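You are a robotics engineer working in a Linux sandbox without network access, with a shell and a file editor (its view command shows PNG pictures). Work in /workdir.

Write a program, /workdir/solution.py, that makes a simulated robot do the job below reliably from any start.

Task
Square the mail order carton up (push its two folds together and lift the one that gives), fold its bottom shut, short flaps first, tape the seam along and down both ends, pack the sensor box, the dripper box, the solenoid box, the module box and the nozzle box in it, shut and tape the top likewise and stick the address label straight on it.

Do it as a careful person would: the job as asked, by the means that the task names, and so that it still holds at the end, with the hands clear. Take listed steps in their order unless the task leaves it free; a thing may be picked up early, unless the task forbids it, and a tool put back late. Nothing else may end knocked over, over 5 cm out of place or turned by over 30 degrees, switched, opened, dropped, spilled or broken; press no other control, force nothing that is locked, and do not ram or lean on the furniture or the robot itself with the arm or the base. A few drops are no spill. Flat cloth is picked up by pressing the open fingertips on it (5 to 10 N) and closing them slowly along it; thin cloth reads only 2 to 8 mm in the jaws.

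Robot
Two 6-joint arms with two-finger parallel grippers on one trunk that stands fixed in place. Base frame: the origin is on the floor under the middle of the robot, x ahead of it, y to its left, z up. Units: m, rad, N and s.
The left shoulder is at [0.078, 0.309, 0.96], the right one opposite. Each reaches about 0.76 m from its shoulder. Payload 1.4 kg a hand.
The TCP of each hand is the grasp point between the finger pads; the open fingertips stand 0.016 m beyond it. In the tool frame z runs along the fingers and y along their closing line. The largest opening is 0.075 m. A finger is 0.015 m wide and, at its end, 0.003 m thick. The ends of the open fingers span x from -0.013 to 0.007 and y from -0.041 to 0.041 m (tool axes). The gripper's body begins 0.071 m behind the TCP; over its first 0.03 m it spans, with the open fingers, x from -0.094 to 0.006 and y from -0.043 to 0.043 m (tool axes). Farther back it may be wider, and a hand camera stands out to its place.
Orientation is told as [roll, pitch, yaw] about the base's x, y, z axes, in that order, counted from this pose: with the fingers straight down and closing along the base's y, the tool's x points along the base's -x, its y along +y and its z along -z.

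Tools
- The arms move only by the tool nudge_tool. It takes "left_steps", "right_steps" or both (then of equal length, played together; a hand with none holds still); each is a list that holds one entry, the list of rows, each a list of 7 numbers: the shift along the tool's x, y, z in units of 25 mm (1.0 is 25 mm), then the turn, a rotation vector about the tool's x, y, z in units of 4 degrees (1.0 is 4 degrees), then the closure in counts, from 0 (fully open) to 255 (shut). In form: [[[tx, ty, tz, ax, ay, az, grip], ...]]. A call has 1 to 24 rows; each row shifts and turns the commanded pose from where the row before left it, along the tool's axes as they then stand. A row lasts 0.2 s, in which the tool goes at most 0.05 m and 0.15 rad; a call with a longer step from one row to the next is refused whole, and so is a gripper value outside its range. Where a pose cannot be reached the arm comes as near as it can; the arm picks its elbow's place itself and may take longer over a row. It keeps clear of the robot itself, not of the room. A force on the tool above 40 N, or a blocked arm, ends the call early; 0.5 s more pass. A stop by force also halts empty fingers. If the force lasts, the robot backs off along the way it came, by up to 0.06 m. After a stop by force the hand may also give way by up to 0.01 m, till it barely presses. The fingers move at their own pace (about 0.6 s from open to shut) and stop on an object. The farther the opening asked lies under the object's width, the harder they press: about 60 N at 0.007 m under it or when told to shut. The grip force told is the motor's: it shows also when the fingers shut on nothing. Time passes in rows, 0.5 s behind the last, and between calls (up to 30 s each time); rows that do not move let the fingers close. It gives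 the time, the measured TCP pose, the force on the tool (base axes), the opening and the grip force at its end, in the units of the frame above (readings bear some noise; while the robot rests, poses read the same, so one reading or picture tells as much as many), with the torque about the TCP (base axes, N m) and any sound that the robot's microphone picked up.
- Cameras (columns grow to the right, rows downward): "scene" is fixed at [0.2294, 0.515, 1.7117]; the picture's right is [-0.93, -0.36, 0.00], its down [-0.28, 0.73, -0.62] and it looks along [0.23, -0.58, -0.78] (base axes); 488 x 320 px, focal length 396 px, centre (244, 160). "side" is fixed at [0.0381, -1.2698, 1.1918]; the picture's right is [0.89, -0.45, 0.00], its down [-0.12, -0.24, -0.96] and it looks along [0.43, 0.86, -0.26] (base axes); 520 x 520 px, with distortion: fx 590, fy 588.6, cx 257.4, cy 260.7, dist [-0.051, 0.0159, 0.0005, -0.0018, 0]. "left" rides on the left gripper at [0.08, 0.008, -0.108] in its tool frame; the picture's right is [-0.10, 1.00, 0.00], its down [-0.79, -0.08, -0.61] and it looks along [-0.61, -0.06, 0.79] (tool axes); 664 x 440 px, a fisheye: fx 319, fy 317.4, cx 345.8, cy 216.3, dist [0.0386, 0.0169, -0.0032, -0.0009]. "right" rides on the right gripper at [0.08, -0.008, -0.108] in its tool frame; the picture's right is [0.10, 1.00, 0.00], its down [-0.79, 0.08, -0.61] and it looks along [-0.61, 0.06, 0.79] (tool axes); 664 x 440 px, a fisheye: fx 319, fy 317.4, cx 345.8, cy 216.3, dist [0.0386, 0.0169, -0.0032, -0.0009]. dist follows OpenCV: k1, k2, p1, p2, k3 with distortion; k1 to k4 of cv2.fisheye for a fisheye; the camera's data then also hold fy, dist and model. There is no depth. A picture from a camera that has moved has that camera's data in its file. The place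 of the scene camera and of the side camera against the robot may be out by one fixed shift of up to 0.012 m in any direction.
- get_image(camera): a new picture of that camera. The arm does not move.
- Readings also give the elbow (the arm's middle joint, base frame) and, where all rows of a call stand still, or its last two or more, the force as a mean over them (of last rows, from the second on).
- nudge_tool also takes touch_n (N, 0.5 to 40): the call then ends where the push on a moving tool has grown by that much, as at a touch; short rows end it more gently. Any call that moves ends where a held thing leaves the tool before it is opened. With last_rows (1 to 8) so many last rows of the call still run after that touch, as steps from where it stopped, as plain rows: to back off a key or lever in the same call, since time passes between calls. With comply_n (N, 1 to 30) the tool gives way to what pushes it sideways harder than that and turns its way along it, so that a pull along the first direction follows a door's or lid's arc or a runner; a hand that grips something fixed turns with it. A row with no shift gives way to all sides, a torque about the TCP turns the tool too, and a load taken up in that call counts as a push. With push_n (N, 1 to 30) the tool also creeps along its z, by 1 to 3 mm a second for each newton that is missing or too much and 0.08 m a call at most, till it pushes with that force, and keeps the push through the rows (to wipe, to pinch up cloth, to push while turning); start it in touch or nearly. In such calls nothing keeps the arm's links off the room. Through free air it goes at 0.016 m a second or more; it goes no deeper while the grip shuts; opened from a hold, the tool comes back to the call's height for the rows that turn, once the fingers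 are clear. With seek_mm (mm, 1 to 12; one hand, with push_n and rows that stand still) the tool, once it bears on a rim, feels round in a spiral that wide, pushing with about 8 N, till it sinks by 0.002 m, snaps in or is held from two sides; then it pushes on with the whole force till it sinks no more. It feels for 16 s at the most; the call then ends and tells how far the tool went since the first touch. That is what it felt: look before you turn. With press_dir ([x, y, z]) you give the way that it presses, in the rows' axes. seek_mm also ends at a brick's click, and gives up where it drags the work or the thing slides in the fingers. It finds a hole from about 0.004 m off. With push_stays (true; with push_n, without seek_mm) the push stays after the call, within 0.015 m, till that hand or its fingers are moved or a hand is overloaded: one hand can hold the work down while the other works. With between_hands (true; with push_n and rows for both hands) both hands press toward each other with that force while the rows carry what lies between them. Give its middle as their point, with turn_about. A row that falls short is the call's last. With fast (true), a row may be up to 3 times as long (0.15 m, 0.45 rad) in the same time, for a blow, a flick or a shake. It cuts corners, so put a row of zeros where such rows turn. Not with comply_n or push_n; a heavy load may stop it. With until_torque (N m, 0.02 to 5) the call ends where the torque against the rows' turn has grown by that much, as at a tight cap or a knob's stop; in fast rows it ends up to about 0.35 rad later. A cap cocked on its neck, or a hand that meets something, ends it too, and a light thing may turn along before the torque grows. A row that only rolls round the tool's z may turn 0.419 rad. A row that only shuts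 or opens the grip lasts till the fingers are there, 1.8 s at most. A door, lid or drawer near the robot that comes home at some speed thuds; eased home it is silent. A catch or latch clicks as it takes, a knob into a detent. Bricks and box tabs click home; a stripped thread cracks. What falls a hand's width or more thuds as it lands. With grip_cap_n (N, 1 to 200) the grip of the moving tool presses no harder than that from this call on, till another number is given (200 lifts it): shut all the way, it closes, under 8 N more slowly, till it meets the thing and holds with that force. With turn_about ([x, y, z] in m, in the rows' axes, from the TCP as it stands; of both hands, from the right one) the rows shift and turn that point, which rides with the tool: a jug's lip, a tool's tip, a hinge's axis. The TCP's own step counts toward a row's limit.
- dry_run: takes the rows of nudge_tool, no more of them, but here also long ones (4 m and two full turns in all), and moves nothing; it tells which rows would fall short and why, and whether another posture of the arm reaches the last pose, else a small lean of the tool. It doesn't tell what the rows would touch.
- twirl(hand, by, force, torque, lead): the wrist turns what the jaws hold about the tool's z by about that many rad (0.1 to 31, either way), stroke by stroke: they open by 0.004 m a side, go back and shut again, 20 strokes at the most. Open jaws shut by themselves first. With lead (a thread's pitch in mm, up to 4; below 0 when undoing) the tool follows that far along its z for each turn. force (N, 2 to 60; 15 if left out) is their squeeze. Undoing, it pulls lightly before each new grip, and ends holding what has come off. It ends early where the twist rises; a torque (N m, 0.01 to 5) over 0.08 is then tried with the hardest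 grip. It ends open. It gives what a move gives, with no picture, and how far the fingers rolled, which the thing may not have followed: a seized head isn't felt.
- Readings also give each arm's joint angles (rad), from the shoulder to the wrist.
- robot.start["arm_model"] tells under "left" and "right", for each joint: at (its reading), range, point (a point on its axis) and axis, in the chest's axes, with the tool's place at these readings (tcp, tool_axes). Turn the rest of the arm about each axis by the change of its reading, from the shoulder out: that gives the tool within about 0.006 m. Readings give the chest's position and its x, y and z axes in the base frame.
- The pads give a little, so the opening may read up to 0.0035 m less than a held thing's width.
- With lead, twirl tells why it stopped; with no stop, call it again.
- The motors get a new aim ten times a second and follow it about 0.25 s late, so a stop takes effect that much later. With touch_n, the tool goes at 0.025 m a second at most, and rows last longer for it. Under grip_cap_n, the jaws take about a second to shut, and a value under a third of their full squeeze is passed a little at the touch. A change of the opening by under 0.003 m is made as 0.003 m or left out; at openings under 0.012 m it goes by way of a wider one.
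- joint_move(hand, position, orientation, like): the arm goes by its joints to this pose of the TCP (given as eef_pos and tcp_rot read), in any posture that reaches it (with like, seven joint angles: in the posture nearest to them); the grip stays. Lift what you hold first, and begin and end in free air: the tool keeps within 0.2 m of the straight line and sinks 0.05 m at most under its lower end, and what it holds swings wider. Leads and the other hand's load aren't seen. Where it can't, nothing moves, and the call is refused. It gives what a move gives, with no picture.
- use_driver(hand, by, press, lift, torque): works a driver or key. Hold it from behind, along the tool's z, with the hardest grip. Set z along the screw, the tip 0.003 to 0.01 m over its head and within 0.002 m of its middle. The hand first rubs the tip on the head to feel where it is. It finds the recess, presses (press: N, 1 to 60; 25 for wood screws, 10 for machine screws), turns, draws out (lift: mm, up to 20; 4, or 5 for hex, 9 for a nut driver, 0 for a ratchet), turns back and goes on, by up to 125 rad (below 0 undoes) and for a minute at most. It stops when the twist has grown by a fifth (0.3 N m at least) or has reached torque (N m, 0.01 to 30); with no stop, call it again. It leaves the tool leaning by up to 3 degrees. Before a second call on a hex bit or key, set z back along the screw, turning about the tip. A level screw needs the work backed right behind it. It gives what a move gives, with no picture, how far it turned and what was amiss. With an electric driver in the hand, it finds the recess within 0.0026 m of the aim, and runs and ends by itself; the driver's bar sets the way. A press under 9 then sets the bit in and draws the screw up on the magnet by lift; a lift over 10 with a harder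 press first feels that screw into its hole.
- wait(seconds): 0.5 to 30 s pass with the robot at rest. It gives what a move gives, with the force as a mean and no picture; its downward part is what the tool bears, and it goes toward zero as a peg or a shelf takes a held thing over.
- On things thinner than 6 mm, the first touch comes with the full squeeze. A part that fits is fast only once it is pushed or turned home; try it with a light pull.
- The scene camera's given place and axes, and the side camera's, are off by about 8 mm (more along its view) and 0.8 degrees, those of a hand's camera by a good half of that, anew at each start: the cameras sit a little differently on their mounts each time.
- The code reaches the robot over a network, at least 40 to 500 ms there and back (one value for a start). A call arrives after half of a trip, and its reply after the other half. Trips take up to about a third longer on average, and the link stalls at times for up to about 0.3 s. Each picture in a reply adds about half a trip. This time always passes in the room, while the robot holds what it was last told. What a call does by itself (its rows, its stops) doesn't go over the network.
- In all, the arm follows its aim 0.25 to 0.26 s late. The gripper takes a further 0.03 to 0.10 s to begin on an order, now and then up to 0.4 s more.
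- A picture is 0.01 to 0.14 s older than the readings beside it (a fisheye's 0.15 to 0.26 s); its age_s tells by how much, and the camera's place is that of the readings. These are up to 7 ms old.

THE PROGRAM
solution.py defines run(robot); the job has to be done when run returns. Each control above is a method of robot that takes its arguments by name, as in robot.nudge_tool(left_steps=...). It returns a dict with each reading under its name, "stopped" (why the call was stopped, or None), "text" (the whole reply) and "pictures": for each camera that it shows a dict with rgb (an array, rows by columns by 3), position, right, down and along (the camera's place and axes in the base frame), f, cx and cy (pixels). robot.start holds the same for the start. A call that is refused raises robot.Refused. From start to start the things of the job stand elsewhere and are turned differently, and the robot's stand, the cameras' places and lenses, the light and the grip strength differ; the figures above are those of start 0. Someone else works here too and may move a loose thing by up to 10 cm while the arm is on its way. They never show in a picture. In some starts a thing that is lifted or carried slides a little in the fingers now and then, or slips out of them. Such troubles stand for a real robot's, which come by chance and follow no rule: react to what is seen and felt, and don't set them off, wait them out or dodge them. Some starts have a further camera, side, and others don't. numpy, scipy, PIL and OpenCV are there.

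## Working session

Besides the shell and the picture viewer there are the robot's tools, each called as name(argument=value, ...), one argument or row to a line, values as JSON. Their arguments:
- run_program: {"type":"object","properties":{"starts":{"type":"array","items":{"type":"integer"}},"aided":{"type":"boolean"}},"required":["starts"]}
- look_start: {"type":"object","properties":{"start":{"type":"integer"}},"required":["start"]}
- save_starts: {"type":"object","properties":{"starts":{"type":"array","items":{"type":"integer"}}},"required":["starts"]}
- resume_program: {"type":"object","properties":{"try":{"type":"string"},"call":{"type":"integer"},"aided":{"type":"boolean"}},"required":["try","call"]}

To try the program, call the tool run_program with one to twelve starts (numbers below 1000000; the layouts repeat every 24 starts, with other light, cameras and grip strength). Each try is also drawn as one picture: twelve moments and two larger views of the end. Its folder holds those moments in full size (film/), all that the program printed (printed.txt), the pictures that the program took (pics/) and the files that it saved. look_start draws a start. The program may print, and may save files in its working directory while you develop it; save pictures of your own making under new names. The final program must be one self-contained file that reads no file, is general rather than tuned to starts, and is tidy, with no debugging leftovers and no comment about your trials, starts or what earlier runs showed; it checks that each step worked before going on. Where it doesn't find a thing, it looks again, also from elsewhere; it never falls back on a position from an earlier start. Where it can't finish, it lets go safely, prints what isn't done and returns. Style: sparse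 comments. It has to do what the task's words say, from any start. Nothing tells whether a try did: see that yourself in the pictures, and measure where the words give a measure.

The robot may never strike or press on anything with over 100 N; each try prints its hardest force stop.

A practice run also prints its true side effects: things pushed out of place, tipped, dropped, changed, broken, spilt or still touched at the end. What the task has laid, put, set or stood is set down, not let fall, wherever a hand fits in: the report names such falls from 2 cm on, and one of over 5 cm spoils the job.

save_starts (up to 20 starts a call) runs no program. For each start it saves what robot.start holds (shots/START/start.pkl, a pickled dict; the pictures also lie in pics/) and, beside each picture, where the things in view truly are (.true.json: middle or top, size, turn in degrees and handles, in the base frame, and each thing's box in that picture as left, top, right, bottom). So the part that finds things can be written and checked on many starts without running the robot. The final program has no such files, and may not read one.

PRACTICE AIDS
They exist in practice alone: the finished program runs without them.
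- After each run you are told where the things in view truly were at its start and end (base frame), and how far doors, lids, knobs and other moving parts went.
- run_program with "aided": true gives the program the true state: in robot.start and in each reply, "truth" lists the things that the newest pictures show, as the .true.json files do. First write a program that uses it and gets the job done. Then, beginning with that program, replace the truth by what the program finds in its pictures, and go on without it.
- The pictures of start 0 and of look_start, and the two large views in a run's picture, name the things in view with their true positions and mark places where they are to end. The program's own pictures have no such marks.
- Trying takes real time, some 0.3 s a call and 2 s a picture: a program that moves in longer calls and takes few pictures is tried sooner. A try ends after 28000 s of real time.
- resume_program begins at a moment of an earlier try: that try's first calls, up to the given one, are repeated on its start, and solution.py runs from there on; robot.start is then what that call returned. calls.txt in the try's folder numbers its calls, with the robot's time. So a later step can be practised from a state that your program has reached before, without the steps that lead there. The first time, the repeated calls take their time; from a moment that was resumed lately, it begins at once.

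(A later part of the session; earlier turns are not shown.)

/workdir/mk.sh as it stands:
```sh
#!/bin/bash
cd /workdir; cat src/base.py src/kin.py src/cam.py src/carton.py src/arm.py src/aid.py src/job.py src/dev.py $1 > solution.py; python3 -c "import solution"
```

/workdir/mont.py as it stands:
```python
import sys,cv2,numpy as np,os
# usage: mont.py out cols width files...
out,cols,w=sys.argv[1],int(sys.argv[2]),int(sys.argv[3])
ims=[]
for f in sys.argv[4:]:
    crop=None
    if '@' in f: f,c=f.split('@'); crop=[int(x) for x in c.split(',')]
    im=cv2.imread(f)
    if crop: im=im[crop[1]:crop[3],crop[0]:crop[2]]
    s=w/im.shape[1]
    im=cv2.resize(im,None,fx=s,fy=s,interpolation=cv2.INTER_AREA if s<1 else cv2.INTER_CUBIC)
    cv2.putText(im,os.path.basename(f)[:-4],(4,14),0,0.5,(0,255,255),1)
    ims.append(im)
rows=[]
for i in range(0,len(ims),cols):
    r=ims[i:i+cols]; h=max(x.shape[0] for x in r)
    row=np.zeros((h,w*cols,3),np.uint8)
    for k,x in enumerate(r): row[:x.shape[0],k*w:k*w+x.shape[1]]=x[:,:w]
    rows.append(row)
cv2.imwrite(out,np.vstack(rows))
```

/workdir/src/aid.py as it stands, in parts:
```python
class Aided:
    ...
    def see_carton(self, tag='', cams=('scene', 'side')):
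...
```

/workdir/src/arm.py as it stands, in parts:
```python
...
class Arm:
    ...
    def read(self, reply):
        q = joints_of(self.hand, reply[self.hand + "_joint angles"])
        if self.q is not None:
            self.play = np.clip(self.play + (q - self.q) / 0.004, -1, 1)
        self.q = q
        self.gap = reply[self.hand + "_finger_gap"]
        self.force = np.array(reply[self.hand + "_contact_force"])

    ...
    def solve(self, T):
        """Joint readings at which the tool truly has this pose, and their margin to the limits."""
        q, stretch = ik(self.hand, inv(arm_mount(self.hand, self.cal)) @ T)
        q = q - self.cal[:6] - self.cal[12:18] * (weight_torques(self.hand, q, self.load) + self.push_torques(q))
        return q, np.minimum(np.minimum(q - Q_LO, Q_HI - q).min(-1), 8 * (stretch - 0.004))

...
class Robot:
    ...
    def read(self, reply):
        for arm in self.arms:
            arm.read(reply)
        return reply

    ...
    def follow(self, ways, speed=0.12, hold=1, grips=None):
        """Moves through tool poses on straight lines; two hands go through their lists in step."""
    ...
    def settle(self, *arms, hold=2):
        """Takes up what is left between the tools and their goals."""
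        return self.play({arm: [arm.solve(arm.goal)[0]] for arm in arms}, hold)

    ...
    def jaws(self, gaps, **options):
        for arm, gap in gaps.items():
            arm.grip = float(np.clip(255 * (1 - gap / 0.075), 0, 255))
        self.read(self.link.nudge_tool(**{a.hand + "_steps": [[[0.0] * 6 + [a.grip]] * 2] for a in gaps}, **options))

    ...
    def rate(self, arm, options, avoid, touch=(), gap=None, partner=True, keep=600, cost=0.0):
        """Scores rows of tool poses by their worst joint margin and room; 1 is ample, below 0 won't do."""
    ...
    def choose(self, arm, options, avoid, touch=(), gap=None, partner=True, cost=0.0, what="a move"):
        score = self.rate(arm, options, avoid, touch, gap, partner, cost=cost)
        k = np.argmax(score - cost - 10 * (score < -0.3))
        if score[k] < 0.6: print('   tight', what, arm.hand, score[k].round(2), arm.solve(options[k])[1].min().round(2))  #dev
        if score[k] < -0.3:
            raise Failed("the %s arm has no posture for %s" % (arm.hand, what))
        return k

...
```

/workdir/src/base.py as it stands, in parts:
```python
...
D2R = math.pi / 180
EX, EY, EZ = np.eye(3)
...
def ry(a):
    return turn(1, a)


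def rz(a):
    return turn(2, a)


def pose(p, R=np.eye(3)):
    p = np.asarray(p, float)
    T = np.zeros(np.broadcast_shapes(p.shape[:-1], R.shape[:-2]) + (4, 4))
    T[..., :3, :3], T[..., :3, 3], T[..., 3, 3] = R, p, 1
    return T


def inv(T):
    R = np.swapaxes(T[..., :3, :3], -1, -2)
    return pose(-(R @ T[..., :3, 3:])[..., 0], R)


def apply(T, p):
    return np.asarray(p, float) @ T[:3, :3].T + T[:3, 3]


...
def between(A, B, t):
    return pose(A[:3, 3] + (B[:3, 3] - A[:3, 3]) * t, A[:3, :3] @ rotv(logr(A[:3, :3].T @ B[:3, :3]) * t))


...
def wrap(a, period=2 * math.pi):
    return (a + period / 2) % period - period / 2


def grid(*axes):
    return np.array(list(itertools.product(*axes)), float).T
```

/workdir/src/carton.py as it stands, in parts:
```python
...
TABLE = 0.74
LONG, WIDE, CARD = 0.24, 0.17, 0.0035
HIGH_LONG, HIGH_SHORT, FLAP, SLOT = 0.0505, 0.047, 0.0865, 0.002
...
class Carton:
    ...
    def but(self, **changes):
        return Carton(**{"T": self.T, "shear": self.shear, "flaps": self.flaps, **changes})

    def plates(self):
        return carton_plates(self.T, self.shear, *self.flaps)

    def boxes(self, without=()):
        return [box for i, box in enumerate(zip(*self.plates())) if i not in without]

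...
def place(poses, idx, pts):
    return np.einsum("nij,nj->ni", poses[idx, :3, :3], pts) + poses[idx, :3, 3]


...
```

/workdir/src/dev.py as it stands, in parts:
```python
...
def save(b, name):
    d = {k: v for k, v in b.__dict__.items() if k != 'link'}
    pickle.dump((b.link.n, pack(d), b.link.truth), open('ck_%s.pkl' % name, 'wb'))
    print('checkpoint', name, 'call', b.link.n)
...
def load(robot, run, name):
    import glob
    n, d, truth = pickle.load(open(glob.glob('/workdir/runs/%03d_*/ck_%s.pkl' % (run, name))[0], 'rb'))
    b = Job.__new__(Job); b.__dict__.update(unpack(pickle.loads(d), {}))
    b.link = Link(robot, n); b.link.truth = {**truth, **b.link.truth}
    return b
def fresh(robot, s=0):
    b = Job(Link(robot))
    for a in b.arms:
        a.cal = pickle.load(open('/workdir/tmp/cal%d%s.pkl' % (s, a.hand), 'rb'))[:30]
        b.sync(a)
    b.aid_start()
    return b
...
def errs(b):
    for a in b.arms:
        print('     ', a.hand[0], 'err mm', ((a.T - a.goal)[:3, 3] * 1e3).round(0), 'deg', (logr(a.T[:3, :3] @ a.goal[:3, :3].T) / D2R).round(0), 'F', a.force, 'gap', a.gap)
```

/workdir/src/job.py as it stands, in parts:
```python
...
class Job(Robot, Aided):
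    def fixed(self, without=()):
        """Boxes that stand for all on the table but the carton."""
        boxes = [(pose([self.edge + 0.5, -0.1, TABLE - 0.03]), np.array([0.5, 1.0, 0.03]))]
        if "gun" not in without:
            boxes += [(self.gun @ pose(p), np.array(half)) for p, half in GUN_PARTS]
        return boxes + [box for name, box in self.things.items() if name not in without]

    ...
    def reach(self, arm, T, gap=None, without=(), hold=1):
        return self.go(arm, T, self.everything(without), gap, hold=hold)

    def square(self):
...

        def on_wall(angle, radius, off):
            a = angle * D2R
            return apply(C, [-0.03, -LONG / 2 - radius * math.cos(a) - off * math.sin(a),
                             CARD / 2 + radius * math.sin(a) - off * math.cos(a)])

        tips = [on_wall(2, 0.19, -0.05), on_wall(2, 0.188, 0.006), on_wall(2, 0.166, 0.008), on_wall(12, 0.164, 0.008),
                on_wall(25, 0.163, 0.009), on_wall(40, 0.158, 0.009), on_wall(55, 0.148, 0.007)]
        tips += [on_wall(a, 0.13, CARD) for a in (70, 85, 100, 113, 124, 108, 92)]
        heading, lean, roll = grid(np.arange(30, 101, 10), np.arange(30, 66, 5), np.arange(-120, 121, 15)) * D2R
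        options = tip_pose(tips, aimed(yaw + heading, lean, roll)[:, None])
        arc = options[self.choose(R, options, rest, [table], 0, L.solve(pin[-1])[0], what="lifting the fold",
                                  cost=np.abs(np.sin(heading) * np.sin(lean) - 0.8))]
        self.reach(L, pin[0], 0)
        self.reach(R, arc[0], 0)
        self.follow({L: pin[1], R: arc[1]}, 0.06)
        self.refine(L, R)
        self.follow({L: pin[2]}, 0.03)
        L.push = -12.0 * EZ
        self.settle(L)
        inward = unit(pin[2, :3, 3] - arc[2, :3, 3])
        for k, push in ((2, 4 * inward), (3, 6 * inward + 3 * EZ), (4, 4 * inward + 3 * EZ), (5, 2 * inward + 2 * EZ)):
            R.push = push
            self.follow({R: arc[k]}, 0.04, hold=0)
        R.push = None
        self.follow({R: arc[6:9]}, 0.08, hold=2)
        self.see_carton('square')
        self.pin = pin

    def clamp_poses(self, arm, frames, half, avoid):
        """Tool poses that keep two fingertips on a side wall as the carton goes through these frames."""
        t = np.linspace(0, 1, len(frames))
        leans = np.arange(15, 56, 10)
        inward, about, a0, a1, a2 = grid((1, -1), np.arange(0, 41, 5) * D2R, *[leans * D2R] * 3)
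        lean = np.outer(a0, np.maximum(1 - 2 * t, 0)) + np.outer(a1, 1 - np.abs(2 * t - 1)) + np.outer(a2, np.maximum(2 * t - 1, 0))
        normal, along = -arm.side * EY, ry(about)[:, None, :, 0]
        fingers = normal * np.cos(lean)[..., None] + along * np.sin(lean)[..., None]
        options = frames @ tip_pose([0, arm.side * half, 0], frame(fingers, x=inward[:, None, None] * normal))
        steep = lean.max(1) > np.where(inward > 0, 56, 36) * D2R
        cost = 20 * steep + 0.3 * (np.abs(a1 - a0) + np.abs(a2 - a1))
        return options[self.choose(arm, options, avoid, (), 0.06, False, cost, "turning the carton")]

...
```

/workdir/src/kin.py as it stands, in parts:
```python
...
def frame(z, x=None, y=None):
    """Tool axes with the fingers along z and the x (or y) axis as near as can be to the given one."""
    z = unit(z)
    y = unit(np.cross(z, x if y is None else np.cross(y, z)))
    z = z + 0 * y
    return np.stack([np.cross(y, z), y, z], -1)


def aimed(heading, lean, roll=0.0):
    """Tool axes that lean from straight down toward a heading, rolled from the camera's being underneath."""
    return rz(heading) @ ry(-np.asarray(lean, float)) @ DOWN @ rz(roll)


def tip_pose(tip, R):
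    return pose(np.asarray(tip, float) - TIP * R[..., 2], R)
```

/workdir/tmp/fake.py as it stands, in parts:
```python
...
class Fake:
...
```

resume_program(
  try="018_start0",
  call=18,
  aided=true,
)

```text
start 0: the program ran to its end; ended at 63 s after 21 calls; force stops 0; side effects: order carton right bottom is still touched; order carton front bottom is still touched; picture: runs/019_start0/film.png
truly, at the start (base frame, m): mail order carton middle [0.53, -0.195, 0.742], turned -90.0 degrees; sensor box middle [0.725, -0.097, 0.76], turned -152.0 degrees; mail order carton inside top [0.485, -0.195, 0.828], turned -90.0 degrees; dripper box middle [0.408, 0.034, 0.757], turned 169.0 degrees; solenoid box middle [0.668, 0.163, 0.76], turned 23.0 degrees; module box middle [0.424, 0.176, 0.756], turned -95.0 degrees; nozzle box middle [0.62, -0.018, 0.755], turned 13.0 degrees; address label middle [0.705, 0.045, 0.815], turned -90.0 degrees; mail order carton front bottom flap middle [0.436, -0.195, 0.742], turned to 0.0 degrees (shut 90.0, open 0.0); mail order carton left bottom flap middle [0.44, -0.16, 0.749], turned to 0.0 degrees (shut 90.0, open 0.0); mail order carton back bottom flap middle [0.436, -0.365, 0.752], turned to 0.0 degrees (shut 90.0, open 0.0); mail order carton left wall middle [0.53, -0.16, 0.749], turned to 2.0 degrees (shut 90.0, open 0.0); mail order carton right bottom flap middle [0.44, -0.4, 0.745], turned to -0.0 degrees (shut 90.0, open 0.0); mail order carton back wall middle [0.53, -0.365, 0.752], turned to 178.0 degrees (shut 90.0, open 0.0); mail order carton right wall middle [0.53, -0.4, 0.745], turned to 2.0 degrees (shut 90.0, open 0.0); mail order carton left top flap middle [0.62, -0.16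, 0.749], turned to 0.0 degrees (shut 90.0, open 0.0)
truly, at the end (base frame, m): mail order carton middle [0.548, -0.137, 0.743], turned -90.0 degrees; sensor box middle [0.745, -0.092, 0.76], turned -163.0 degrees; mail order carton inside top [0.502, -0.137, 0.829], turned -90.0 degrees; dripper box middle [0.408, 0.034, 0.757], turned 169.0 degrees; solenoid box middle [0.668, 0.163, 0.76], turned 23.0 degrees; module box middle [0.424, 0.176, 0.756], turned -95.0 degrees; nozzle box middle [0.627, 0.011, 0.755], turned -7.0 degrees; address label middle [0.705, 0.045, 0.815], turned -90.0 degrees; mail order carton right bottom flap middle [0.457, -0.242, 0.826], turned to 1.4 degrees (shut 90.0, open 0.0); mail order carton right wall middle [0.547, -0.242, 0.828], turned to 101.1 degrees (shut 90.0, open 0.0); mail order carton front bottom flap middle [0.454, -0.137, 0.742], turned to 0.9 degrees (shut 90.0, open 0.0); mail order carton right top flap middle [0.637, -0.242, 0.829], turned to -0.0 degrees (shut 90.0, open 0.0); mail order carton back bottom flap middle [0.452, -0.104, 0.91], turned to 1.6 degrees (shut 90.0, open 0.0); mail order carton back wall middle [0.546, -0.104, 0.913], turned to 78.9 degrees (shut 90.0, open 0.0); mail order carton front top flap middle [0.642, -0.137, 0.745], turned to 0.8 degrees (shut 90.0, open 0.0); mail order carton back top flap middle [0.639, -0.104, 0.915], turned to -1.3 degrees (shut 90.0, open 0.0)
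truly, parts that move: mail order carton front bottom flap turns from 90 (shut) to 0 (open) degrees: 0 at the start, -2 to 0.9 on the way, 0.9 at the end; mail order carton left bottom flap turns from 90 (shut) to 0 (open) degrees: 0 at the start, -0.7 to 0 on the way, -0.7 at the end; mail order carton back bottom flap turns from 90 (shut) to 0 (open) degrees: 0 at the start, -0.9 to 1.6 on the way, 1.6 at the end; mail order carton left wall turns from 90 (shut) to 0 (open) degrees: 2 at the start, 2 to 97.1 on the way, 97.1 at the end; mail order carton right bottom flap turns from 90 (shut) to 0 (open) degrees: -0 at the start, -0 to 9.1 on the way, 1.4 at the end; mail order carton back wall turns from 90 (shut) to 0 (open) degrees: 178 at the start, 49.3 to 178 on the way, 78.9 at the end; mail order carton right wall turns from 90 (shut) to 0 (open) degrees: 2 at the start, 2 to 130.7 on the way, 101.1 at the end; mail order carton left top flap turns from 90 (shut) to 0 (open) degrees: 0 at the start, 0 to 0 on the way, 0 at the end
[[ 0.434 -0.316  0.808]
 [ 0.44  -0.286  0.808]
 [ 0.461 -0.262  0.808]
 [ 0.491 -0.257  0.808]
 [ 0.512 -0.266  0.808]
 [ 0.524 -0.278  0.808]]
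20.0 50.0 119.99999999999999
[20 34s] rest mid [ 0.538 -0.235  0.815] X [1.   0.04 0.  ] Y [-0.04  1.   -0.  ] shear 57 flaps [ 0  0  0 -1] [0 0 0 0]
[22 39s] pre mid [ 0.539 -0.244  0.808] X [1.   0.04 0.  ] Y [-0.04  1.    0.  ] shear 49 flaps [ 0  3  0 -1] [0 0 0 0]
[24 42s] p45 mid [ 0.54  -0.204  0.828] X [ 1.    0.05 -0.02] Y [-0.05  1.    0.  ] shear 78 flaps [-2  9 -1 -1] [0 0 0 0]
[26 45s] p90 mid [ 0.535 -0.131  0.808] X [ 1.    0.05 -0.  ] Y [-0.05  1.    0.  ] shear 131 flaps [ 0  2 -1 -1] [1 0 0 0]
[28 48s] r mid [ 0.538 -0.176  0.828] X [ 1.    0.05 -0.  ] Y [-0.05  1.    0.  ] shear 97 flaps [ 0  2 -1 -1] [1 0 0 0]
[31 52s] p135 mid [ 0.554 -0.133  0.81 ] X [ 0.99  0.12 -0.  ] Y [-0.12  0.99 -0.  ] shear 128 flaps [ 0  2 -1 -1] [1 0 0 0]
      l err mm [ 2.  1. -3.] deg [-0. -0.  0.] F [-0.8 -0.7 16.1] gap 0.0
      r err mm [-3.  5.  1.] deg [2. 1. 2.] F [-4.1  0.9  3.1] gap 0.0
[33 55s] r2 mid [ 0.546 -0.139  0.822] X [ 1.    0.04 -0.  ] Y [-0.04  1.   -0.  ] shear 112 flaps [ 0  2 -1 -1] [1 0 0 0]
[36 58s] p160 mid [ 0.563 -0.14   0.826] X [ 0.99  0.13 -0.  ] Y [-0.13  0.99 -0.  ] shear 103 flaps [ 0  2  1 -1] [1 0 0 0]
      l err mm [ 2.  1. -3.] deg [-0. -0.  0.] F [-0.2 -0.2 14.8] gap 0.0
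      r err mm [ 4. -0.  1.] deg [ 0. -1.  0.] F [-3.1  1.7  2.4] gap 0.0
[39 62s] r3 mid [ 0.547 -0.121  0.828] X [1.   0.   0.01] Y [-0.  1.  0.] shear 101 flaps [ 1  1  2 -1] [ 1  0 -1  0]
checkpoint fold call 39
```

```bash
cd /workdir; cat > exp12.py <<'E'
def on_flap(c, i, angle, radius, along, off=0.0, end=0):
    f = c.flaps.copy(); f[end, i] = angle * D2R
    P = c.but(flaps=f).plates()[0][4 + 4 * end + i]
    s = 2 * end - 1
    return apply(P, [s * (radius - FLAP / 2), along, -CARD / 2 - off])
def run(robot):
    b=load(robot,18,'sq'); L,R=b.arms; c=b.carton
    table,*rest=b.fixed()
    sq=c.but(shear=math.pi/2); al=0.058
    tips=[on_flap(sq,1,a,r,al) for a,r in ((0,0.07),(30,0.07),(60,0.07),(90,0.06),(115,0.05),(135,0.045))]
    heading, lean, roll = grid(np.arange(-30, 41, 10), np.arange(40, 81, 5), np.arange(-120, 121, 15)) * D2R
    A=aimed(heading,lean,roll)
    opt=tip_pose(tips,A[:,None])
    k=b.choose(R,opt,rest+[table]+sq.boxes(without=(5,6,1)),(),0,cost=np.abs(lean-1.2)); print(heading[k]/D2R,lean[k]/D2R,roll[k]/D2R)
    A=A[k]
    def w(a,r,off=0): return tip_pose(on_flap(c.but(shear=90*D2R),1,a,r,al,off),A)
    b.follow({R:[between(R.goal,w(0,0.0,0.006),t) for t in (0.5,1)]},0.05); b.see_carton('low',('side',))
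    b.follow({R:w(0,0.07,0.004)},0.05); b.see_carton('pre',('side',))
    b.follow({R:[w(10,0.07),w(20,0.07)]},0.05,hold=2); b.see_carton('p20',('side',))
    b.follow({R:[w(45,0.07)]},0.05,hold=2); b.see_carton('p45',('side',))
    b.follow({R:[w(70,0.07),w(90,0.06)]},0.05,hold=2); b.see_carton('p90',('side',))
    b.follow({R:[w(60,0.07),w(30,0.07),w(10,0.07)]},0.05,hold=2); b.see_carton('r',('side',))
    b.follow({R:[w(30,0.07),w(60,0.07),w(90,0.06),w(115,0.05),w(135,0.045)]},0.05,hold=2); b.see_carton('p135',('side','right')); errs(b)
    b.follow({R:[w(110,0.05),w(85,0.06),w(50,0.07)]},0.05,hold=2); b.see_carton('r2',('side',))
    b.follow({R:[w(85,0.06),w(115,0.05),w(135,0.04),w(160,0.03)]},0.05,hold=2); b.see_carton('p160',('side','right')); errs(b)
    b.follow({R:[w(130,0.04),w(110,0.05),w(85,0.06),w(50,0.07)]},0.05,hold=2); b.see_carton('r3',('side','right'))
    save(b,'fold')
E
./mk.sh exp12.py
```

```text
(no output)
```

resume_program(
  try="018_start0",
  call=18,
  aided=true,
)

```text
start 0: the program crashed; ended at 66 s after 24 calls; force stops 1, the hardest at 40 N; side effects: order carton right is still touched; order carton right bottom is still touched; picture: runs/020_start0/film.png
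truly, at the start (base frame, m): mail order carton middle [0.53, -0.195, 0.742], turned -90.0 degrees; sensor box middle [0.725, -0.097, 0.76], turned -152.0 degrees; mail order carton inside top [0.485, -0.195, 0.828], turned -90.0 degrees; dripper box middle [0.408, 0.034, 0.757], turned 169.0 degrees; solenoid box middle [0.668, 0.163, 0.76], turned 23.0 degrees; module box middle [0.424, 0.176, 0.756], turned -95.0 degrees; nozzle box middle [0.62, -0.018, 0.755], turned 13.0 degrees; address label middle [0.705, 0.045, 0.815], turned -90.0 degrees; mail order carton front bottom flap middle [0.436, -0.195, 0.742], turned to 0.0 degrees (shut 90.0, open 0.0); mail order carton left bottom flap middle [0.44, -0.16, 0.749], turned to 0.0 degrees (shut 90.0, open 0.0); mail order carton back bottom flap middle [0.436, -0.365, 0.752], turned to 0.0 degrees (shut 90.0, open 0.0); mail order carton left wall middle [0.53, -0.16, 0.749], turned to 2.0 degrees (shut 90.0, open 0.0); mail order carton right bottom flap middle [0.44, -0.4, 0.745], turned to -0.0 degrees (shut 90.0, open 0.0); mail order carton back wall middle [0.53, -0.365, 0.752], turned to 178.0 degrees (shut 90.0, open 0.0); mail order carton right wall middle [0.53, -0.4, 0.745], turned to 2.0 degrees (shut 90.0, open 0.0); mail order carton left top flap middle [0.62, -0.16, 0.749], turned to 0.0 degrees (shut 90.0, open 0.0)
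truly, at the end (base frame, m): mail order carton middle [0.51, -0.067, 0.742], turned -114.0 degrees; sensor box middle [0.734, -0.095, 0.76], turned -156.0 degrees; dripper box middle [0.405, 0.104, 0.757], turned -131.0 degrees; solenoid box middle [0.668, 0.163, 0.76], turned 23.0 degrees; module box middle [0.424, 0.177, 0.756], turned -96.0 degrees; nozzle box middle [0.632, 0.038, 0.755], turned -29.0 degrees; address label middle [0.705, 0.046, 0.815], turned -90.0 degrees; mail order carton right wall middle [0.463, -0.173, 0.829], turned to 93.9 degrees (shut 90.0, open 0.0); mail order carton right top flap middle [0.545, -0.209, 0.828], turned to -0.0 degrees (shut 90.0, open 0.0); mail order carton right bottom flap middle [0.382, -0.134, 0.828], turned to 4.7 degrees (shut 90.0, open 0.0); mail order carton front top flap middle [0.596, -0.105, 0.742], turned to 0.2 degrees (shut 90.0, open 0.0); mail order carton front bottom flap middle [0.424, -0.029, 0.743], turned to 1.2 degrees (shut 90.0, open 0.0); mail order carton back wall middle [0.515, -0.056, 0.915], turned to 86.1 degrees (shut 90.0, open 0.0); mail order carton back top flap middle [0.6, -0.094, 0.916], turned to -1.0 degrees (shut 90.0, open 0.0); mail order carton back bottom flap middle [0.429, -0.018, 0.915], turned to 0.0 degrees (shut 90.0, open 0.0); mail order carton left wall middle [0.561, 0.05, 0.828], turned to 93.9 degrees (shut 90.0, open 0.0)
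truly, parts that move: mail order carton front bottom flap turns from 90 (shut) to 0 (open) degrees: 0 at the start, 0 to 5.6 on the way, 1.2 at the end; mail order carton left bottom flap turns from 90 (shut) to 0 (open) degrees: 0 at the start, -0.7 to 0 on the way, -0.2 at the end; mail order carton back bottom flap turns from 90 (shut) to 0 (open) degrees: 0 at the start, 0 to 0 on the way, 0 at the end; mail order carton left wall turns from 90 (shut) to 0 (open) degrees: 2 at the start, 2 to 96.6 on the way, 93.9 at the end; mail order carton right bottom flap turns from 90 (shut) to 0 (open) degrees: -0 at the start, -1.5 to 7 on the way, 4.7 at the end; mail order carton back wall turns from 90 (shut) to 0 (open) degrees: 178 at the start, 50.5 to 178 on the way, 86.1 at the end; mail order carton right wall turns from 90 (shut) to 0 (open) degrees: 2 at the start, 2 to 129.5 on the way, 93.9 at the end; mail order carton left top flap turns from 90 (shut) to 0 (open) degrees: 0 at the start, 0 to 0 on the way, 0 at the end
1  0.87 ] X [0.91 0.03 0.42] Y [-0.04  1.   -0.  ] shear 90 flaps [ 6 -2  0 -1] [0 0 0 0]
[24 42s] p20 mid [ 0.487 -0.181  0.872] X [0.9  0.03 0.44] Y [-0.04  1.    0.  ] shear 97 flaps [6 0 0 0] [0 0 0 0]
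[26 44s] p45 mid [ 0.535 -0.156  0.822] X [1.   0.04 0.  ] Y [-0.04  1.    0.  ] shear 112 flaps [0 5 0 0] [0 0 0 0]
[28 46s] p90 mid [ 0.545 -0.123  0.809] X [ 1.    0.04 -0.  ] Y [-0.04  1.   -0.  ] shear 130 flaps [0 2 0 0] [1 0 0 0]
[30 50s] r mid [ 0.546 -0.155  0.828] X [1.   0.03 0.  ] Y [-0.03  1.    0.  ] shear 86 flaps [1 2 0 0] [1 0 0 0]
stopped: 
[34 55s] p135 mid [ 0.549 -0.125  0.828] X [ 1.    0.01 -0.  ] Y [-0.01  1.    0.  ] shear 96 flaps [0 7 0 0] [1 0 0 0]
      l err mm [3. 2. 3.] deg [ 0. -2.  1.] F [-0.3  2.   1.1] gap 0.0
      r err mm [0. 0. 0.] deg [0. 0. 0.] F [ 0.1 -0.1 -0.2] gap 0.0
stopped: 
[37 59s] r2 mid [ 0.539 -0.107  0.837] X [ 1.   -0.08  0.  ] Y [ 0.08  0.99 -0.07] shear 94 flaps [1 6 0 0] [ 0  0 -1  0]
[40 63s] p160 mid [ 0.536 -0.108  0.841] X [ 0.99 -0.11  0.  ] Y [ 0.11  0.99 -0.1 ] shear 89 flaps [1 6 0 0] [ 0  0 -1  0]
      l err mm [3. 2. 3.] deg [ 0. -2.  1.] F [-1.4  1.9  2. ] gap 0.0
      r err mm [  2. -10.  -4.] deg [-1.  0. -2.] F [ 0.2 -0.5 -4.8] gap 0.0
stopped: 
Traceback (most recent call last):
  File "solution.py", line 898, in run
    b.follow({R:[w(130,0.04),w(110,0.05),w(85,0.06),w(50,0.07)]},0.05,hold=2); b.see_carton('r3',('side','right'))
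    ~~~~~~~~^^^^^^^^^^^^^^^^^^^^^^^^^^^^^^^^^^^^^^^^^^^^^^^^^^^^^^^^^^^^^^^^^
  File "solution.py", line 554, in follow
    return self.play(paths, hold, grips)
           ~~~~~~~~~^^^^^^^^^^^^^^^^^^^^
  File "solution.py", line 533, in play
    self.sync(arm)
    ~~~~~~~~~^^^^^
  File "solution.py", line 505, in sync
    self.read(self.link.joint_move(hand=arm.hand, position=T[:3, 3].tolist(), orientation=angles.tolist()))
              ~~~~~~~~~~~~~~~~~~~~^^^^^^^^^^^^^^^^^^^^^^^^^^^^^^^^^^^^^^^^^^^^^^^^^^^^^^^^^^^^^^^^^^^^^^^^
  File "solution.py", line 828, in call
    r = getattr(self.robot, name)(**kw)
Refused: it found no way there; nothing moved
```

```bash
cd /workdir; r=runs/020_start0; head -5 $r/printed.txt; python3 mont.py tmp/m.png 4 390 $r/low_side.png@40,120,420,430 $r/pre_side.png@40,120,420,430 $r/p20_side.png@40,120,420,430 $r/p45_side.png@40,120,420,430 $r/p90_side.png@40,120,420,430 $r/r_side.png@40,120,420,430 $r/p135_side.png@40,120,420,430 $r/p135_right.png@60,0,600,440
```

```text
   tight a move right 0.26 0.45
40.0 59.99999999999999 0.0
[20 38s] low mid [ 0.536 -0.195  0.829] X [1.   0.04 0.02] Y [-0.04  1.    0.  ] shear 86 flaps [ 1 -1  0 -1] [0 0 0 0]
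[22 40s] pre mid [ 0.49  -0.191  0.87 ] X [0.91 0.03 0.42] Y [-0.04  1.   -0.  ] shear 90 flaps [ 6 -2  0 -1] [0 0 0 0]
[24 42s] p20 mid [ 0.487 -0.181  0.872] X [0.9  0.03 0.44] Y [-0.04  1.    0.  ] shear 97 flaps [6 0 0 0] [0 0 0 0]
```

View /workdir/tmp/m.png

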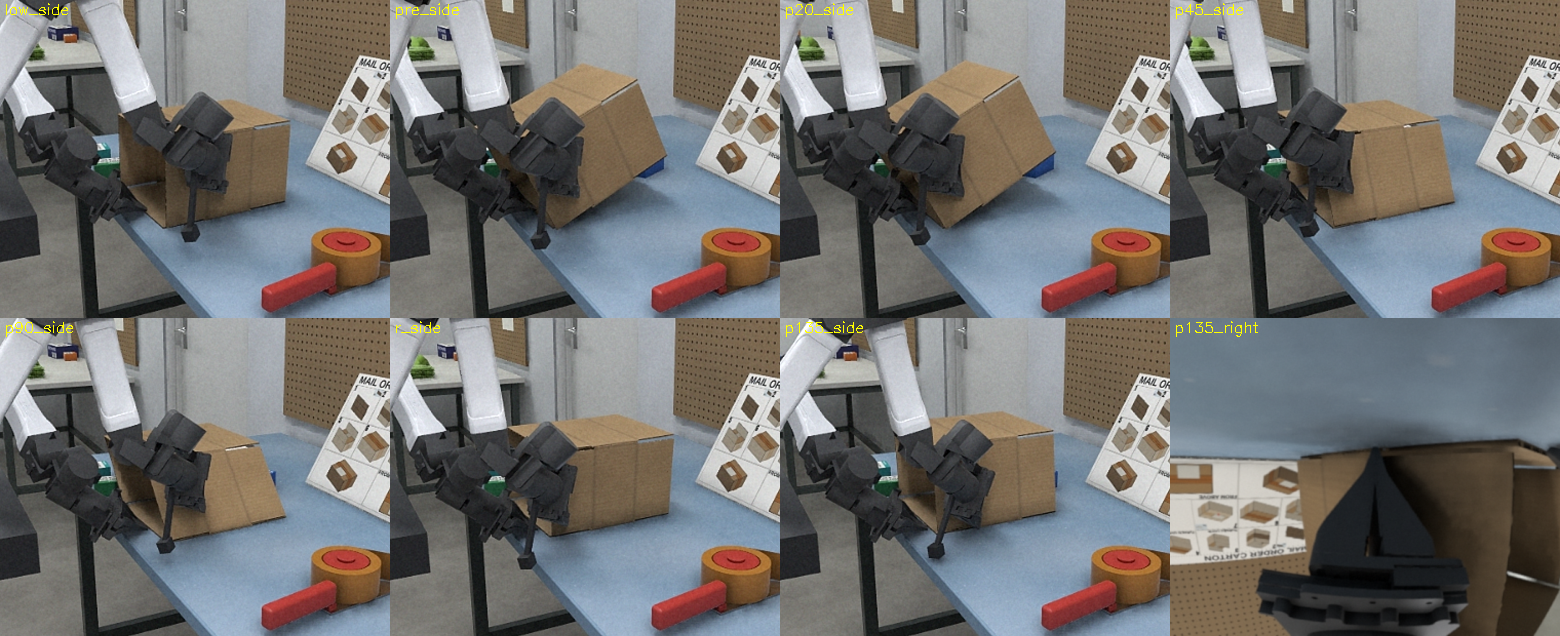

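```bash
cd /workdir; cat > exp13.py <<'E'
def run(robot):
    b=fresh(robot); L,R=b.arms; c=b.carton
    p=apply(c.T,[-0.02,-0.09,0.0125])
    for name,A in (('tip',aimed(0,0.3)),('xplus',aimed(0,0.75)),('yside',aimed(0,0.75,1.57))):
        p=apply(c.T,[-0.03,-0.09,0.0125])
        b.reach(R,tip_pose(p+[0,0,0.04],A),0)
        b.follow({R:tip_pose(p,A)},0.05); R.push=-8*EZ; b.settle(R)
        for d in (0.03,0):
            b.follow({R:tip_pose(p+[0,-d,0],A)},0.04); b.see_carton(name,('side',))
        R.push=None; b.follow({R:tip_pose(p+[0,0,0.04],A)})
    q=apply(c.T,[-0.03,0.06,0.009]); A=aimed(-0.7,0.6)
    b.reach(L,tip_pose(q+[0,0,0.04],A),0); b.follow({L:tip_pose(q,A)},0.05); L.push=-25*EZ; b.settle(L)
    for name,A in (('tip',aimed(0,0.3)),('xplus',aimed(0,0.75)),('yside',aimed(-0.2,0.75,1.57))):
        p=apply(c.T,[0,-0.11,0.0125])
        b.reach(R,tip_pose(p+[0,0,0.03],A),0)
        for h,f in ((0.03,0),(0,10)):
            b.follow({R:tip_pose(p+[0,0,h],A)},0.05); R.push=-f*EZ; b.settle(R); out=[]
            for d in (0.03,-0.03,0.03,-0.03):
                b.follow({R:tip_pose(p+[d,0,h],A)},0.04); out.append(np.r_[R.force,(R.T-R.goal)[0,3]*1e3])
            print(name,f,np.round(out,1).tolist())
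        R.push=None; b.follow({R:tip_pose(p+[0,0,0.04],A)})
    b.see_carton('end',('side',))
E
./mk.sh exp13.py
```

```text
(no output)
```

run_program(
  starts=[0],
  aided=true,
)

```text
start 0: the program ran to its end; ended at 136 s after 75 calls; force stops 0; side effects: order carton left is still touched; picture: runs/021_start0/film.png
truly, at the start (base frame, m): mail order carton middle [0.53, -0.195, 0.742], turned -90.0 degrees; sensor box middle [0.725, -0.097, 0.76], turned -152.0 degrees; mail order carton inside top [0.485, -0.195, 0.828], turned -90.0 degrees; dripper box middle [0.408, 0.034, 0.757], turned 169.0 degrees; solenoid box middle [0.668, 0.163, 0.76], turned 23.0 degrees; module box middle [0.424, 0.176, 0.756], turned -95.0 degrees; nozzle box middle [0.62, -0.018, 0.755], turned 13.0 degrees; address label middle [0.705, 0.045, 0.815], turned -90.0 degrees; mail order carton front bottom flap middle [0.436, -0.195, 0.742], turned to 0.0 degrees (shut 90.0, open 0.0); mail order carton left bottom flap middle [0.44, -0.16, 0.749], turned to 0.0 degrees (shut 90.0, open 0.0); mail order carton back bottom flap middle [0.436, -0.365, 0.752], turned to 0.0 degrees (shut 90.0, open 0.0); mail order carton left wall middle [0.53, -0.16, 0.749], turned to 2.0 degrees (shut 90.0, open 0.0); mail order carton right bottom flap middle [0.44, -0.4, 0.745], turned to -0.0 degrees (shut 90.0, open 0.0); mail order carton back wall middle [0.53, -0.365, 0.752], turned to 178.0 degrees (shut 90.0, open 0.0); mail order carton right wall middle [0.53, -0.4, 0.745], turned to 2.0 degrees (shut 90.0, open 0.0); mail order carton left top flap middle [0.62, -0.16, 0.749], turned to 0.0 degrees (shut 90.0, open 0.0)
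truly, at the end (base frame, m): mail order carton middle [0.547, -0.197, 0.742], turned -80.0 degrees; sensor box middle [0.725, -0.097, 0.76], turned -152.0 degrees; mail order carton inside top [0.503, -0.204, 0.828], turned -80.0 degrees; dripper box middle [0.408, 0.034, 0.757], turned 169.0 degrees; solenoid box middle [0.668, 0.163, 0.76], turned 23.0 degrees; module box middle [0.424, 0.176, 0.756], turned -95.0 degrees; nozzle box middle [0.62, -0.018, 0.755], turned 13.0 degrees; address label middle [0.705, 0.045, 0.815], turned -90.0 degrees; mail order carton left wall middle [0.541, -0.162, 0.748], turned to 2.0 degrees (shut 90.0, open 0.0); mail order carton left bottom flap middle [0.453, -0.177, 0.748], turned to 0.0 degrees (shut 90.0, open 0.0); mail order carton front bottom flap middle [0.455, -0.213, 0.742], turned to 0.1 degrees (shut 90.0, open 0.0); mail order carton back wall middle [0.576, -0.364, 0.752], turned to 178.0 degrees (shut 90.0, open 0.0); mail order carton back bottom flap middle [0.484, -0.38, 0.751], turned to 0.4 degrees (shut 90.0, open 0.0); mail order carton right wall middle [0.582, -0.399, 0.745], turned to 2.0 degrees (shut 90.0, open 0.0); mail order carton right bottom flap middle [0.493, -0.414, 0.745], turned to -0.0 degrees (shut 90.0, open 0.0); mail order carton left top flap middle [0.63, -0.147, 0.748], turned to 0.0 degrees (shut 90.0, open 0.0)
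truly, parts that move: mail order carton front bottom flap turns from 90 (shut) to 0 (open) degrees: 0 at the start, 0 to 0.1 on the way, 0.1 at the end; mail order carton left bottom flap turns from 90 (shut) to 0 (open) degrees: 0 at the start, 0 to 0 on the way, 0 at the end; mail order carton back bottom flap turns from 90 (shut) to 0 (open) degrees: 0 at the start, 0 to 0.4 on the way, 0.4 at the end; mail order carton left wall turns from 90 (shut) to 0 (open) degrees: 2 at the start, 2 to 2 on the way, 2 at the end; mail order carton right bottom flap turns from 90 (shut) to 0 (open) degrees: -0 at the start, -0 to -0 on the way, -0 at the end; mail order carton back wall turns from 90 (shut) to 0 (open) degrees: 178 at the start, 178 to 178 on the way, 178 at the end; mail order carton right wall turns from 90 (shut) to 0 (open) degrees: 2 at the start, 2 to 2 on the way, 2 at the end; mail order carton left top flap turns from 90 (shut) to 0 (open) degrees: 0 at the start, 0 to 0 on the way, 0 at the end
[7 8s] tip mid [ 0.53  -0.284  0.747] X [1.   0.01 0.  ] Y [-0.01  1.    0.  ] shear 2 flaps [0 0 0 0] [0 0 0 0]
[9 10s] tip mid [ 0.53  -0.284  0.747] X [1.   0.01 0.  ] Y [-0.01  1.    0.  ] shear 2 flaps [0 0 0 0] [0 0 0 0]
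[15 19s] xplus mid [ 0.534 -0.285  0.747] X [1.   0.01 0.  ] Y [-0.01  1.    0.  ] shear 2 flaps [0 0 0 0] [0 0 0 0]
[17 20s] xplus mid [ 0.534 -0.285  0.747] X [1.   0.01 0.  ] Y [-0.01  1.    0.  ] shear 2 flaps [0 0 0 0] [0 0 0 0]
[24 33s] yside mid [ 0.534 -0.293  0.747] X [1.   0.02 0.  ] Y [-0.02  1.    0.  ] shear 2 flaps [0 0 0 0] [0 0 0 0]
[26 35s] yside mid [ 0.534 -0.294  0.747] X [1.   0.02 0.  ] Y [-0.02  1.    0.  ] shear 2 flaps [0 0 0 0] [0 0 0 0]
tip 0 [[-8.6, -0.7, 0.4, 0.5], [6.5, -0.2, -0.8, -2.1], [-7.8, -0.4, 1.1, 1.6], [6.9, 0.2, -2.6, -1.7]]
tip 10 [[-8.3, -0.9, 13.1, -23.9], [9.2, 0.7, 4.7, 25.4], [-8.4, -0.9, 13.9, -30.4], [8.7, -0.1, 5.7, 23.9]]
xplus 0 [[-5.3, 0.7, 1.1, 1.4], [5.4, 1.6, -2.8, -1.1], [-6.3, -0.1, 0.5, 1.8], [4.8, 0.4, -2.9, -1.6]]
xplus 10 [[-14.7, 0.5, 26.1, -24.7], [8.7, -0.1, 3.9, 7.4], [-19.6, 0.5, 33.5, -47.9], [7.7, 1.2, 2.7, 5.2]]
yside 0 [[-5.2, -0.3, 2.1, 2.3], [3.5, 0.5, -3.6, -2.4], [-5.4, -0.6, 1.4, 3.2], [4.2, 0.6, -3.5, -1.8]]
yside 10 [[-15.4, 0.2, 23.3, -11.5], [6.5, 1.1, 2.7, -1.4], [-14.3, 1.4, 22.2, -12.0], [6.1, 0.5, 2.3, -2.3]]
[75 136s] end mid [ 0.562 -0.28   0.747] X [0.99 0.17 0.  ] Y [-0.17  0.99 -0.  ] shear 2 flaps [0 0 0 0] [0 0 0 0]
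```

```bash
cd /workdir
python3 - <<'E'
s=open('src/job.py').read()
a=s.index("        self.follow({R: arc[6:9]}"); b=s.index("    def clamp_poses")
s=s[:a]+'''        self.follow({R: arc[6:]}, 0.08, hold=0)
        L.push = None
        self.follow({L: pin[::-1], R: pose(-0.05 * C[:3, 1]) @ arc[-1]}, 0.08)
        self.see_carton('square')

    def tumble(self, yaw, target):
        """Frames of the carton's middle as it makes a quarter turn away from the robot and comes to a new place."""
        c = self.carton
        M = c.middle
        across = M[:3, np.abs(M[1, :3]).argmax()]
        now = wrap(math.atan2(across[1], across[0]) - math.pi / 2, math.pi)
        start = pose(M[:3, 3], rz(now))
        corners = np.vstack([apply(inv(start) @ P, h * grid(*[(-1, 1)] * 3).T) for P, h in c.boxes()])
        frames = []
        for t, angle, lift in ((0, 0, 0), (0.1, 3, 0.03), (0.4, 15, 0.025), (0.7, 30, 0.02), (0.9, 45, 0.02), (1, 62, 0.02),
                               (1, 78, 0.02), (1, 90, 0.025), (1, 90, 0)):
            A = rz(now + (yaw - now) * min(t, angle / 70)) @ ry(angle * D2R)
            frames.append(pose([*(M[:2, 3] * (1 - t) + np.array(target) * t), TABLE + lift - (corners @ A[2]).min()], A))
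        return np.array(frames)

    def stand_up(self, yaw, target):
        L, c = self.left, self.carton
        frames = self.tumble(yaw, target)
        plates = c.plates()[0]
        k = 4 + np.argmax(plates[4:, 2, 3] - plates[4:, 0, 3])
        flap = inv(frames[0]) @ plates[k]
        heading, side, along = grid(np.arange(-60, 21, 5) * D2R, (1, -1), (-0.02, 0, 0.02))
        G = pose(np.c_[0 * along + flap[0, 3] - FLAP / 2 + 0.02, along, 0 * along + flap[2, 3]],
                 frame(rz(heading)[..., 0], y=side[:, None] * EZ))
        ways = frames @ G[:, None]
        ways = np.concatenate([ways[:, :1] @ pose([0, 0, -0.06]), ways], 1)
        fits = self.rate(L, ways[:, :2], c.boxes(without=(k,)), gap=0.03, partner=False) > 0.3
        way = ways[self.choose(L, ways, self.fixed(), gap=0.03, partner=False, cost=20.0 * ~fits + 10 * np.abs(along), what="standing the carton up")]
        self.reach(L, way[0], 0.04)
        self.follow({L: way[1]}, 0.06)
        self.jaws({L: 0}, grip_cap_n=30)
        self.see_carton('held'); errs(self)
        L.load = (0.12, apply(inv(way[1]), frames[0, :3, 3]))
        self.follow({L: way[2]}, 0.05)
        self.see_carton('lifted'); errs(self)
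        self.follow({L: way[3:6]}, 0.1)
        self.see_carton('half'); errs(self)
        self.follow({L: way[6:9]}, 0.1)
        self.see_carton('over'); errs(self)
        L.load = None
        self.follow({L: way[9]}, 0.03)
        self.see_carton('down'); errs(self)
        self.jaws({L: 0.04}, grip_cap_n=200)
        self.see_carton('open')
        self.follow({L: L.goal @ pose([0, 0, -0.06])}, 0.06)
        self.see_carton('free')

    def park(self, arm):
        self.reach(arm, tip_pose([0.28, 0.47 * arm.side, 0.96], aimed(0.3 * arm.side, 0.15)))

'''+s[b:]
s=s.replace("(70, 85, 100, 113, 124, 108, 92)","(70, 85, 100, 113, 124, 134, 115, 95, 75)")
open('src/job.py','w').write(s)
E
cat > exp9.py <<'E'
def run(robot):
    b=fresh(robot); L,R=b.arms
    b.square(); b.park(R); save(b,'sq')
    b.stand_up(0,(0.46,-0.17)); save(b,'up')
E
cat > tmp/t.py <<'E'
exec(open('/workdir/tmp/fake.py').read())
def see(self,tag='',cams=()):
    if tag=='square': self.carton.shear=70*D2R
Job.see_carton=see
def errs(b): print(b.left.q,b.left.solve(b.left.goal)[1].round(2))
os.chdir('/workdir/tmp'); t=time.time(); f=Fake(); run(f); print(time.time()-t,f.rows)
E
./mk.sh exp9.py; python3 tmp/t.py
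```

```text
checkpoint sq call 19
   tight standing the carton up left -10.64 -0.33Traceback (most recent call last):
  File "/workdir/tmp/t.py", line 6, in <module>
    os.chdir('/workdir/tmp'); t=time.time(); f=Fake(); run(f); print(time.time()-t,f.rows)
                                                       ~~~^^^
  File "<string>", line 927, in run
  File "<string>", line 786, in stand_up
  File "<string>", line 602, in choose
Failed: the left arm has no posture for standing the carton up
```

```bash
cd /workdir; cat > tmp/t2.py <<'E'
exec(open('/workdir/tmp/fake.py').read())
os.chdir('/workdir/tmp'); f=Fake(); b=fresh(f); L,R=b.arms; c=b.carton; c.shear=70*D2R
for yaw,target in ((0,(0.46,-0.17)),(0,(0.42,-0.1)),(0.5,(0.44,-0.12)),(1.0,(0.44,-0.12)),(1.57,(0.44,-0.12))):
  frames=b.tumble(yaw,target); plates=c.plates()[0]; k=6; flap=inv(frames[0])@plates[k]
  print(yaw,target)
  for h in (-60,-45,-30,-15,0):
    for side in (1,-1):
        G=pose([flap[0,3]-FLAP/2+0.02,0,flap[2,3]],frame(rz(h*D2R)[:,0],y=side*EZ))
        q,m=L.solve(frames@G)
        if m.min()>-1: print('  ',h,side,m.round(2), 'cam',G[:3,0].round(1), q[m.argmin()].round(2))
E
python3 tmp/t2.py
```

```text
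0 (0.46, -0.17)
   -60 1 [ 0.31  0.45  0.65  0.86  0.71  0.27 -0.13 -0.4  -0.32] cam [ 0.9  0.5 -0. ] [-0.64  1.15 -1.35 -0.67  0.78  0.66]
   -60 -1 [ 0.33  0.45  0.35  0.17  0.01 -0.15 -0.28 -0.36 -0.36] cam [-0.9 -0.5  0. ] [-0.58  1.13 -0.98 -0.97  0.83 -2.42]
   -45 1 [ 0.38  0.48  0.68  0.83  0.44 -0.05 -0.49 -0.79 -0.71] cam [ 0.7  0.7 -0. ] [-0.69  1.12 -1.35 -0.39  0.6   0.78]
   -45 -1 [ 0.29  0.44  0.34  0.15  0.01 -0.11 -0.18 -0.34 -0.27] cam [-0.7 -0.7  0. ] [-0.61  1.19 -1.35 -0.41  0.64 -2.28]
   -30 -1 [ 0.32  0.49  0.29  0.09 -0.04 -0.12 -0.38 -0.68 -0.6 ] cam [-0.5 -0.9  0. ] [-0.64  1.15 -1.35 -0.18  0.43 -2.21]
0 (0.42, -0.1)
   -60 1 [0.31 0.42 0.65 0.85 1.02 0.78 0.37 0.1  0.19] cam [ 0.9  0.5 -0. ] [-0.58  0.85 -0.85 -0.82  0.83  0.72]
   -60 -1 [ 0.33  0.43  0.36  0.18  0.03 -0.11 -0.21 -0.28 -0.28] cam [-0.9 -0.5  0. ] [-0.51  0.75 -0.28 -1.22  0.88 -2.34]
   -45 1 [ 0.38  0.48  0.68  0.89  0.92  0.47  0.02 -0.28 -0.19] cam [ 0.7  0.7 -0. ] [-0.64  1.06 -1.35 -0.3   0.62  0.83]
   -45 -1 [ 0.29  0.42  0.34  0.16  0.03 -0.06 -0.12 -0.14 -0.14] cam [-0.7 -0.7  0. ] [-0.54  0.83 -0.63 -0.73  0.67 -2.2 ]
   -30 1 [ 0.43  0.49  0.74  0.91  0.58  0.12 -0.33 -0.64 -0.54] cam [ 0.5  0.9 -0. ] [-0.7   1.06 -1.35 -0.12  0.41  0.87]
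   -30 -1 [ 0.32  0.46  0.29  0.1  -0.02 -0.09 -0.1  -0.18 -0.09] cam [-0.5 -0.9  0. ] [-0.58  1.09 -1.35 -0.1   0.45 -2.15]
   -15 1 [ 0.4   0.53  0.61  0.51  0.2  -0.23 -0.67 -0.97 -0.88] cam [ 0.3  1.  -0. ] [-0.75  1.08 -1.36  0.04  0.21  0.87]
   -15 -1 [ 0.39  0.47  0.19 -0.04 -0.14 -0.16 -0.2  -0.51 -0.42] cam [-0.3 -1.   0. ] [-0.64  1.07 -1.36  0.07  0.23 -2.15]
   0 -1 [ 0.32  0.32 -0.07 -0.29 -0.33 -0.28 -0.54 -0.84 -0.75] cam [ 0. -1.  0.] [-0.7   1.07 -1.36  0.23  0.02 -2.2 ]
0.5 (0.44, -0.12)
   -60 1 [0.31 0.44 0.67 0.93 0.94 0.72 0.59 0.52 0.62] cam [ 0.9  0.5 -0. ] [-1.08  0.98  0.18 -2.8  -0.02  1.64]
   -60 -1 [ 0.33  0.44  0.33  0.1  -0.15 -0.42 -0.63 -0.76 -0.76] cam [-0.9 -0.5  0. ] [-0.59  0.5   0.19 -1.75  0.43 -2.81]
   -45 1 [0.38 0.48 0.71 0.86 0.55 0.27 0.12 0.04 0.14] cam [ 0.7  0.7 -0. ] [-0.66  0.85 -0.97 -0.68  0.3   0.37]
   -45 -1 [ 0.29  0.43  0.31  0.05 -0.2  -0.45 -0.6  -0.67 -0.67] cam [-0.7 -0.7  0. ] [-0.61  0.53 -0.09 -1.23  0.34 -2.73]
   -30 1 [ 0.43  0.5   0.75  0.46  0.11 -0.2  -0.35 -0.44 -0.34] cam [ 0.5  0.9 -0. ] [-0.69  1.04 -1.35 -0.24  0.2   0.4 ]
   -30 -1 [ 0.32  0.48  0.24 -0.07 -0.32 -0.53 -0.62 -0.62 -0.62] cam [-0.5 -0.9  0. ] [-0.63  0.69 -0.53 -0.7   0.23 -2.68]
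   -15 1 [ 0.4   0.46  0.34 -0.03 -0.38 -0.67 -0.81 -0.89 -0.8 ] cam [ 0.3  1.  -0. ] [-0.72  1.07 -1.35 -0.02  0.11  0.41]
   -15 -1 [ 0.39  0.46  0.1  -0.3  -0.52 -0.65 -0.66 -0.61 -0.61] cam [-0.3 -1.   0. ] [-0.77  0.98 -1.36  0.   -0.1  -2.72]
   0 -1 [ 0.32  0.3  -0.29 -0.68 -0.79 -0.81 -0.73 -0.72 -0.63] cam [ 0. -1.  0.] [-0.95  0.98 -1.36  0.22 -0.46 -2.87]
1.0 (0.44, -0.12)
   -60 1 [0.31 0.45 0.69 0.94 0.69 0.55 0.68 0.87 0.97] cam [ 0.9  0.5 -0. ] [-1.08  0.98  0.18 -2.8  -0.02  1.64]
   -45 1 [0.38 0.48 0.74 0.54 0.2  0.03 0.17 0.37 0.48] cam [ 0.7  0.7 -0. ] [-0.99  0.81 -1.02 -0.59 -0.54  0.19]
   -30 1 [ 0.43  0.5   0.53  0.06 -0.33 -0.5  -0.33 -0.13 -0.03] cam [ 0.5  0.9 -0. ] [-0.98  1.   -1.35 -0.14 -0.55  0.03]
   -15 1 [ 0.4   0.41  0.08 -0.51 -0.87 -0.98 -0.8  -0.61 -0.51] cam [ 0.3  1.  -0. ] [-0.96  1.04 -1.36  0.12 -0.51 -0.1 ]
1.57 (0.44, -0.12)
   -60 1 [0.31 0.46 0.72 0.58 0.23 0.01 0.28 0.74 0.77] cam [ 0.9  0.5 -0. ] [-1.07  0.89 -1.07 -0.56 -0.95 -0.17]
   -60 -1 [ 0.33  0.44  0.29 -0.09 -0.59 -0.87 -0.49 -0.44 -0.44] cam [-0.9 -0.5  0. ] [-1.1   0.53 -0.2  -1.04 -0.96  2.93]
   -45 1 [ 0.38  0.48  0.66  0.11 -0.36 -0.52 -0.15  0.34  0.46] cam [ 0.7  0.7 -0. ] [-1.03  1.02 -1.36 -0.06 -0.83 -0.43]
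   -45 -1 [ 0.29  0.45  0.23 -0.3  -0.94 -0.57 -0.31 -0.32 -0.32] cam [-0.7 -0.7  0. ] [-1.12  0.67 -0.49 -0.82 -0.91 -3.  ]
   -30 1 [ 0.43  0.5   0.27 -0.48 -0.93 -0.96 -0.52 -0.02  0.09] cam [ 0.5  0.9 -0. ] [-0.99  1.04 -1.36  0.19 -0.68 -0.58]
   -30 -1 [ 0.32  0.49  0.09 -0.68 -0.87 -0.4  -0.24 -0.28 -0.28] cam [-0.5 -0.9  0. ] [-1.14  1.09 -1.36  0.07 -0.89  2.93]
   -15 -1 [ 0.39  0.45 -0.26 -0.99 -0.8  -0.8  -0.38 -0.29 -0.29] cam [-0.3 -1.   0. ] [-1.21  1.18 -1.36  0.13 -1.05  3.05]
```

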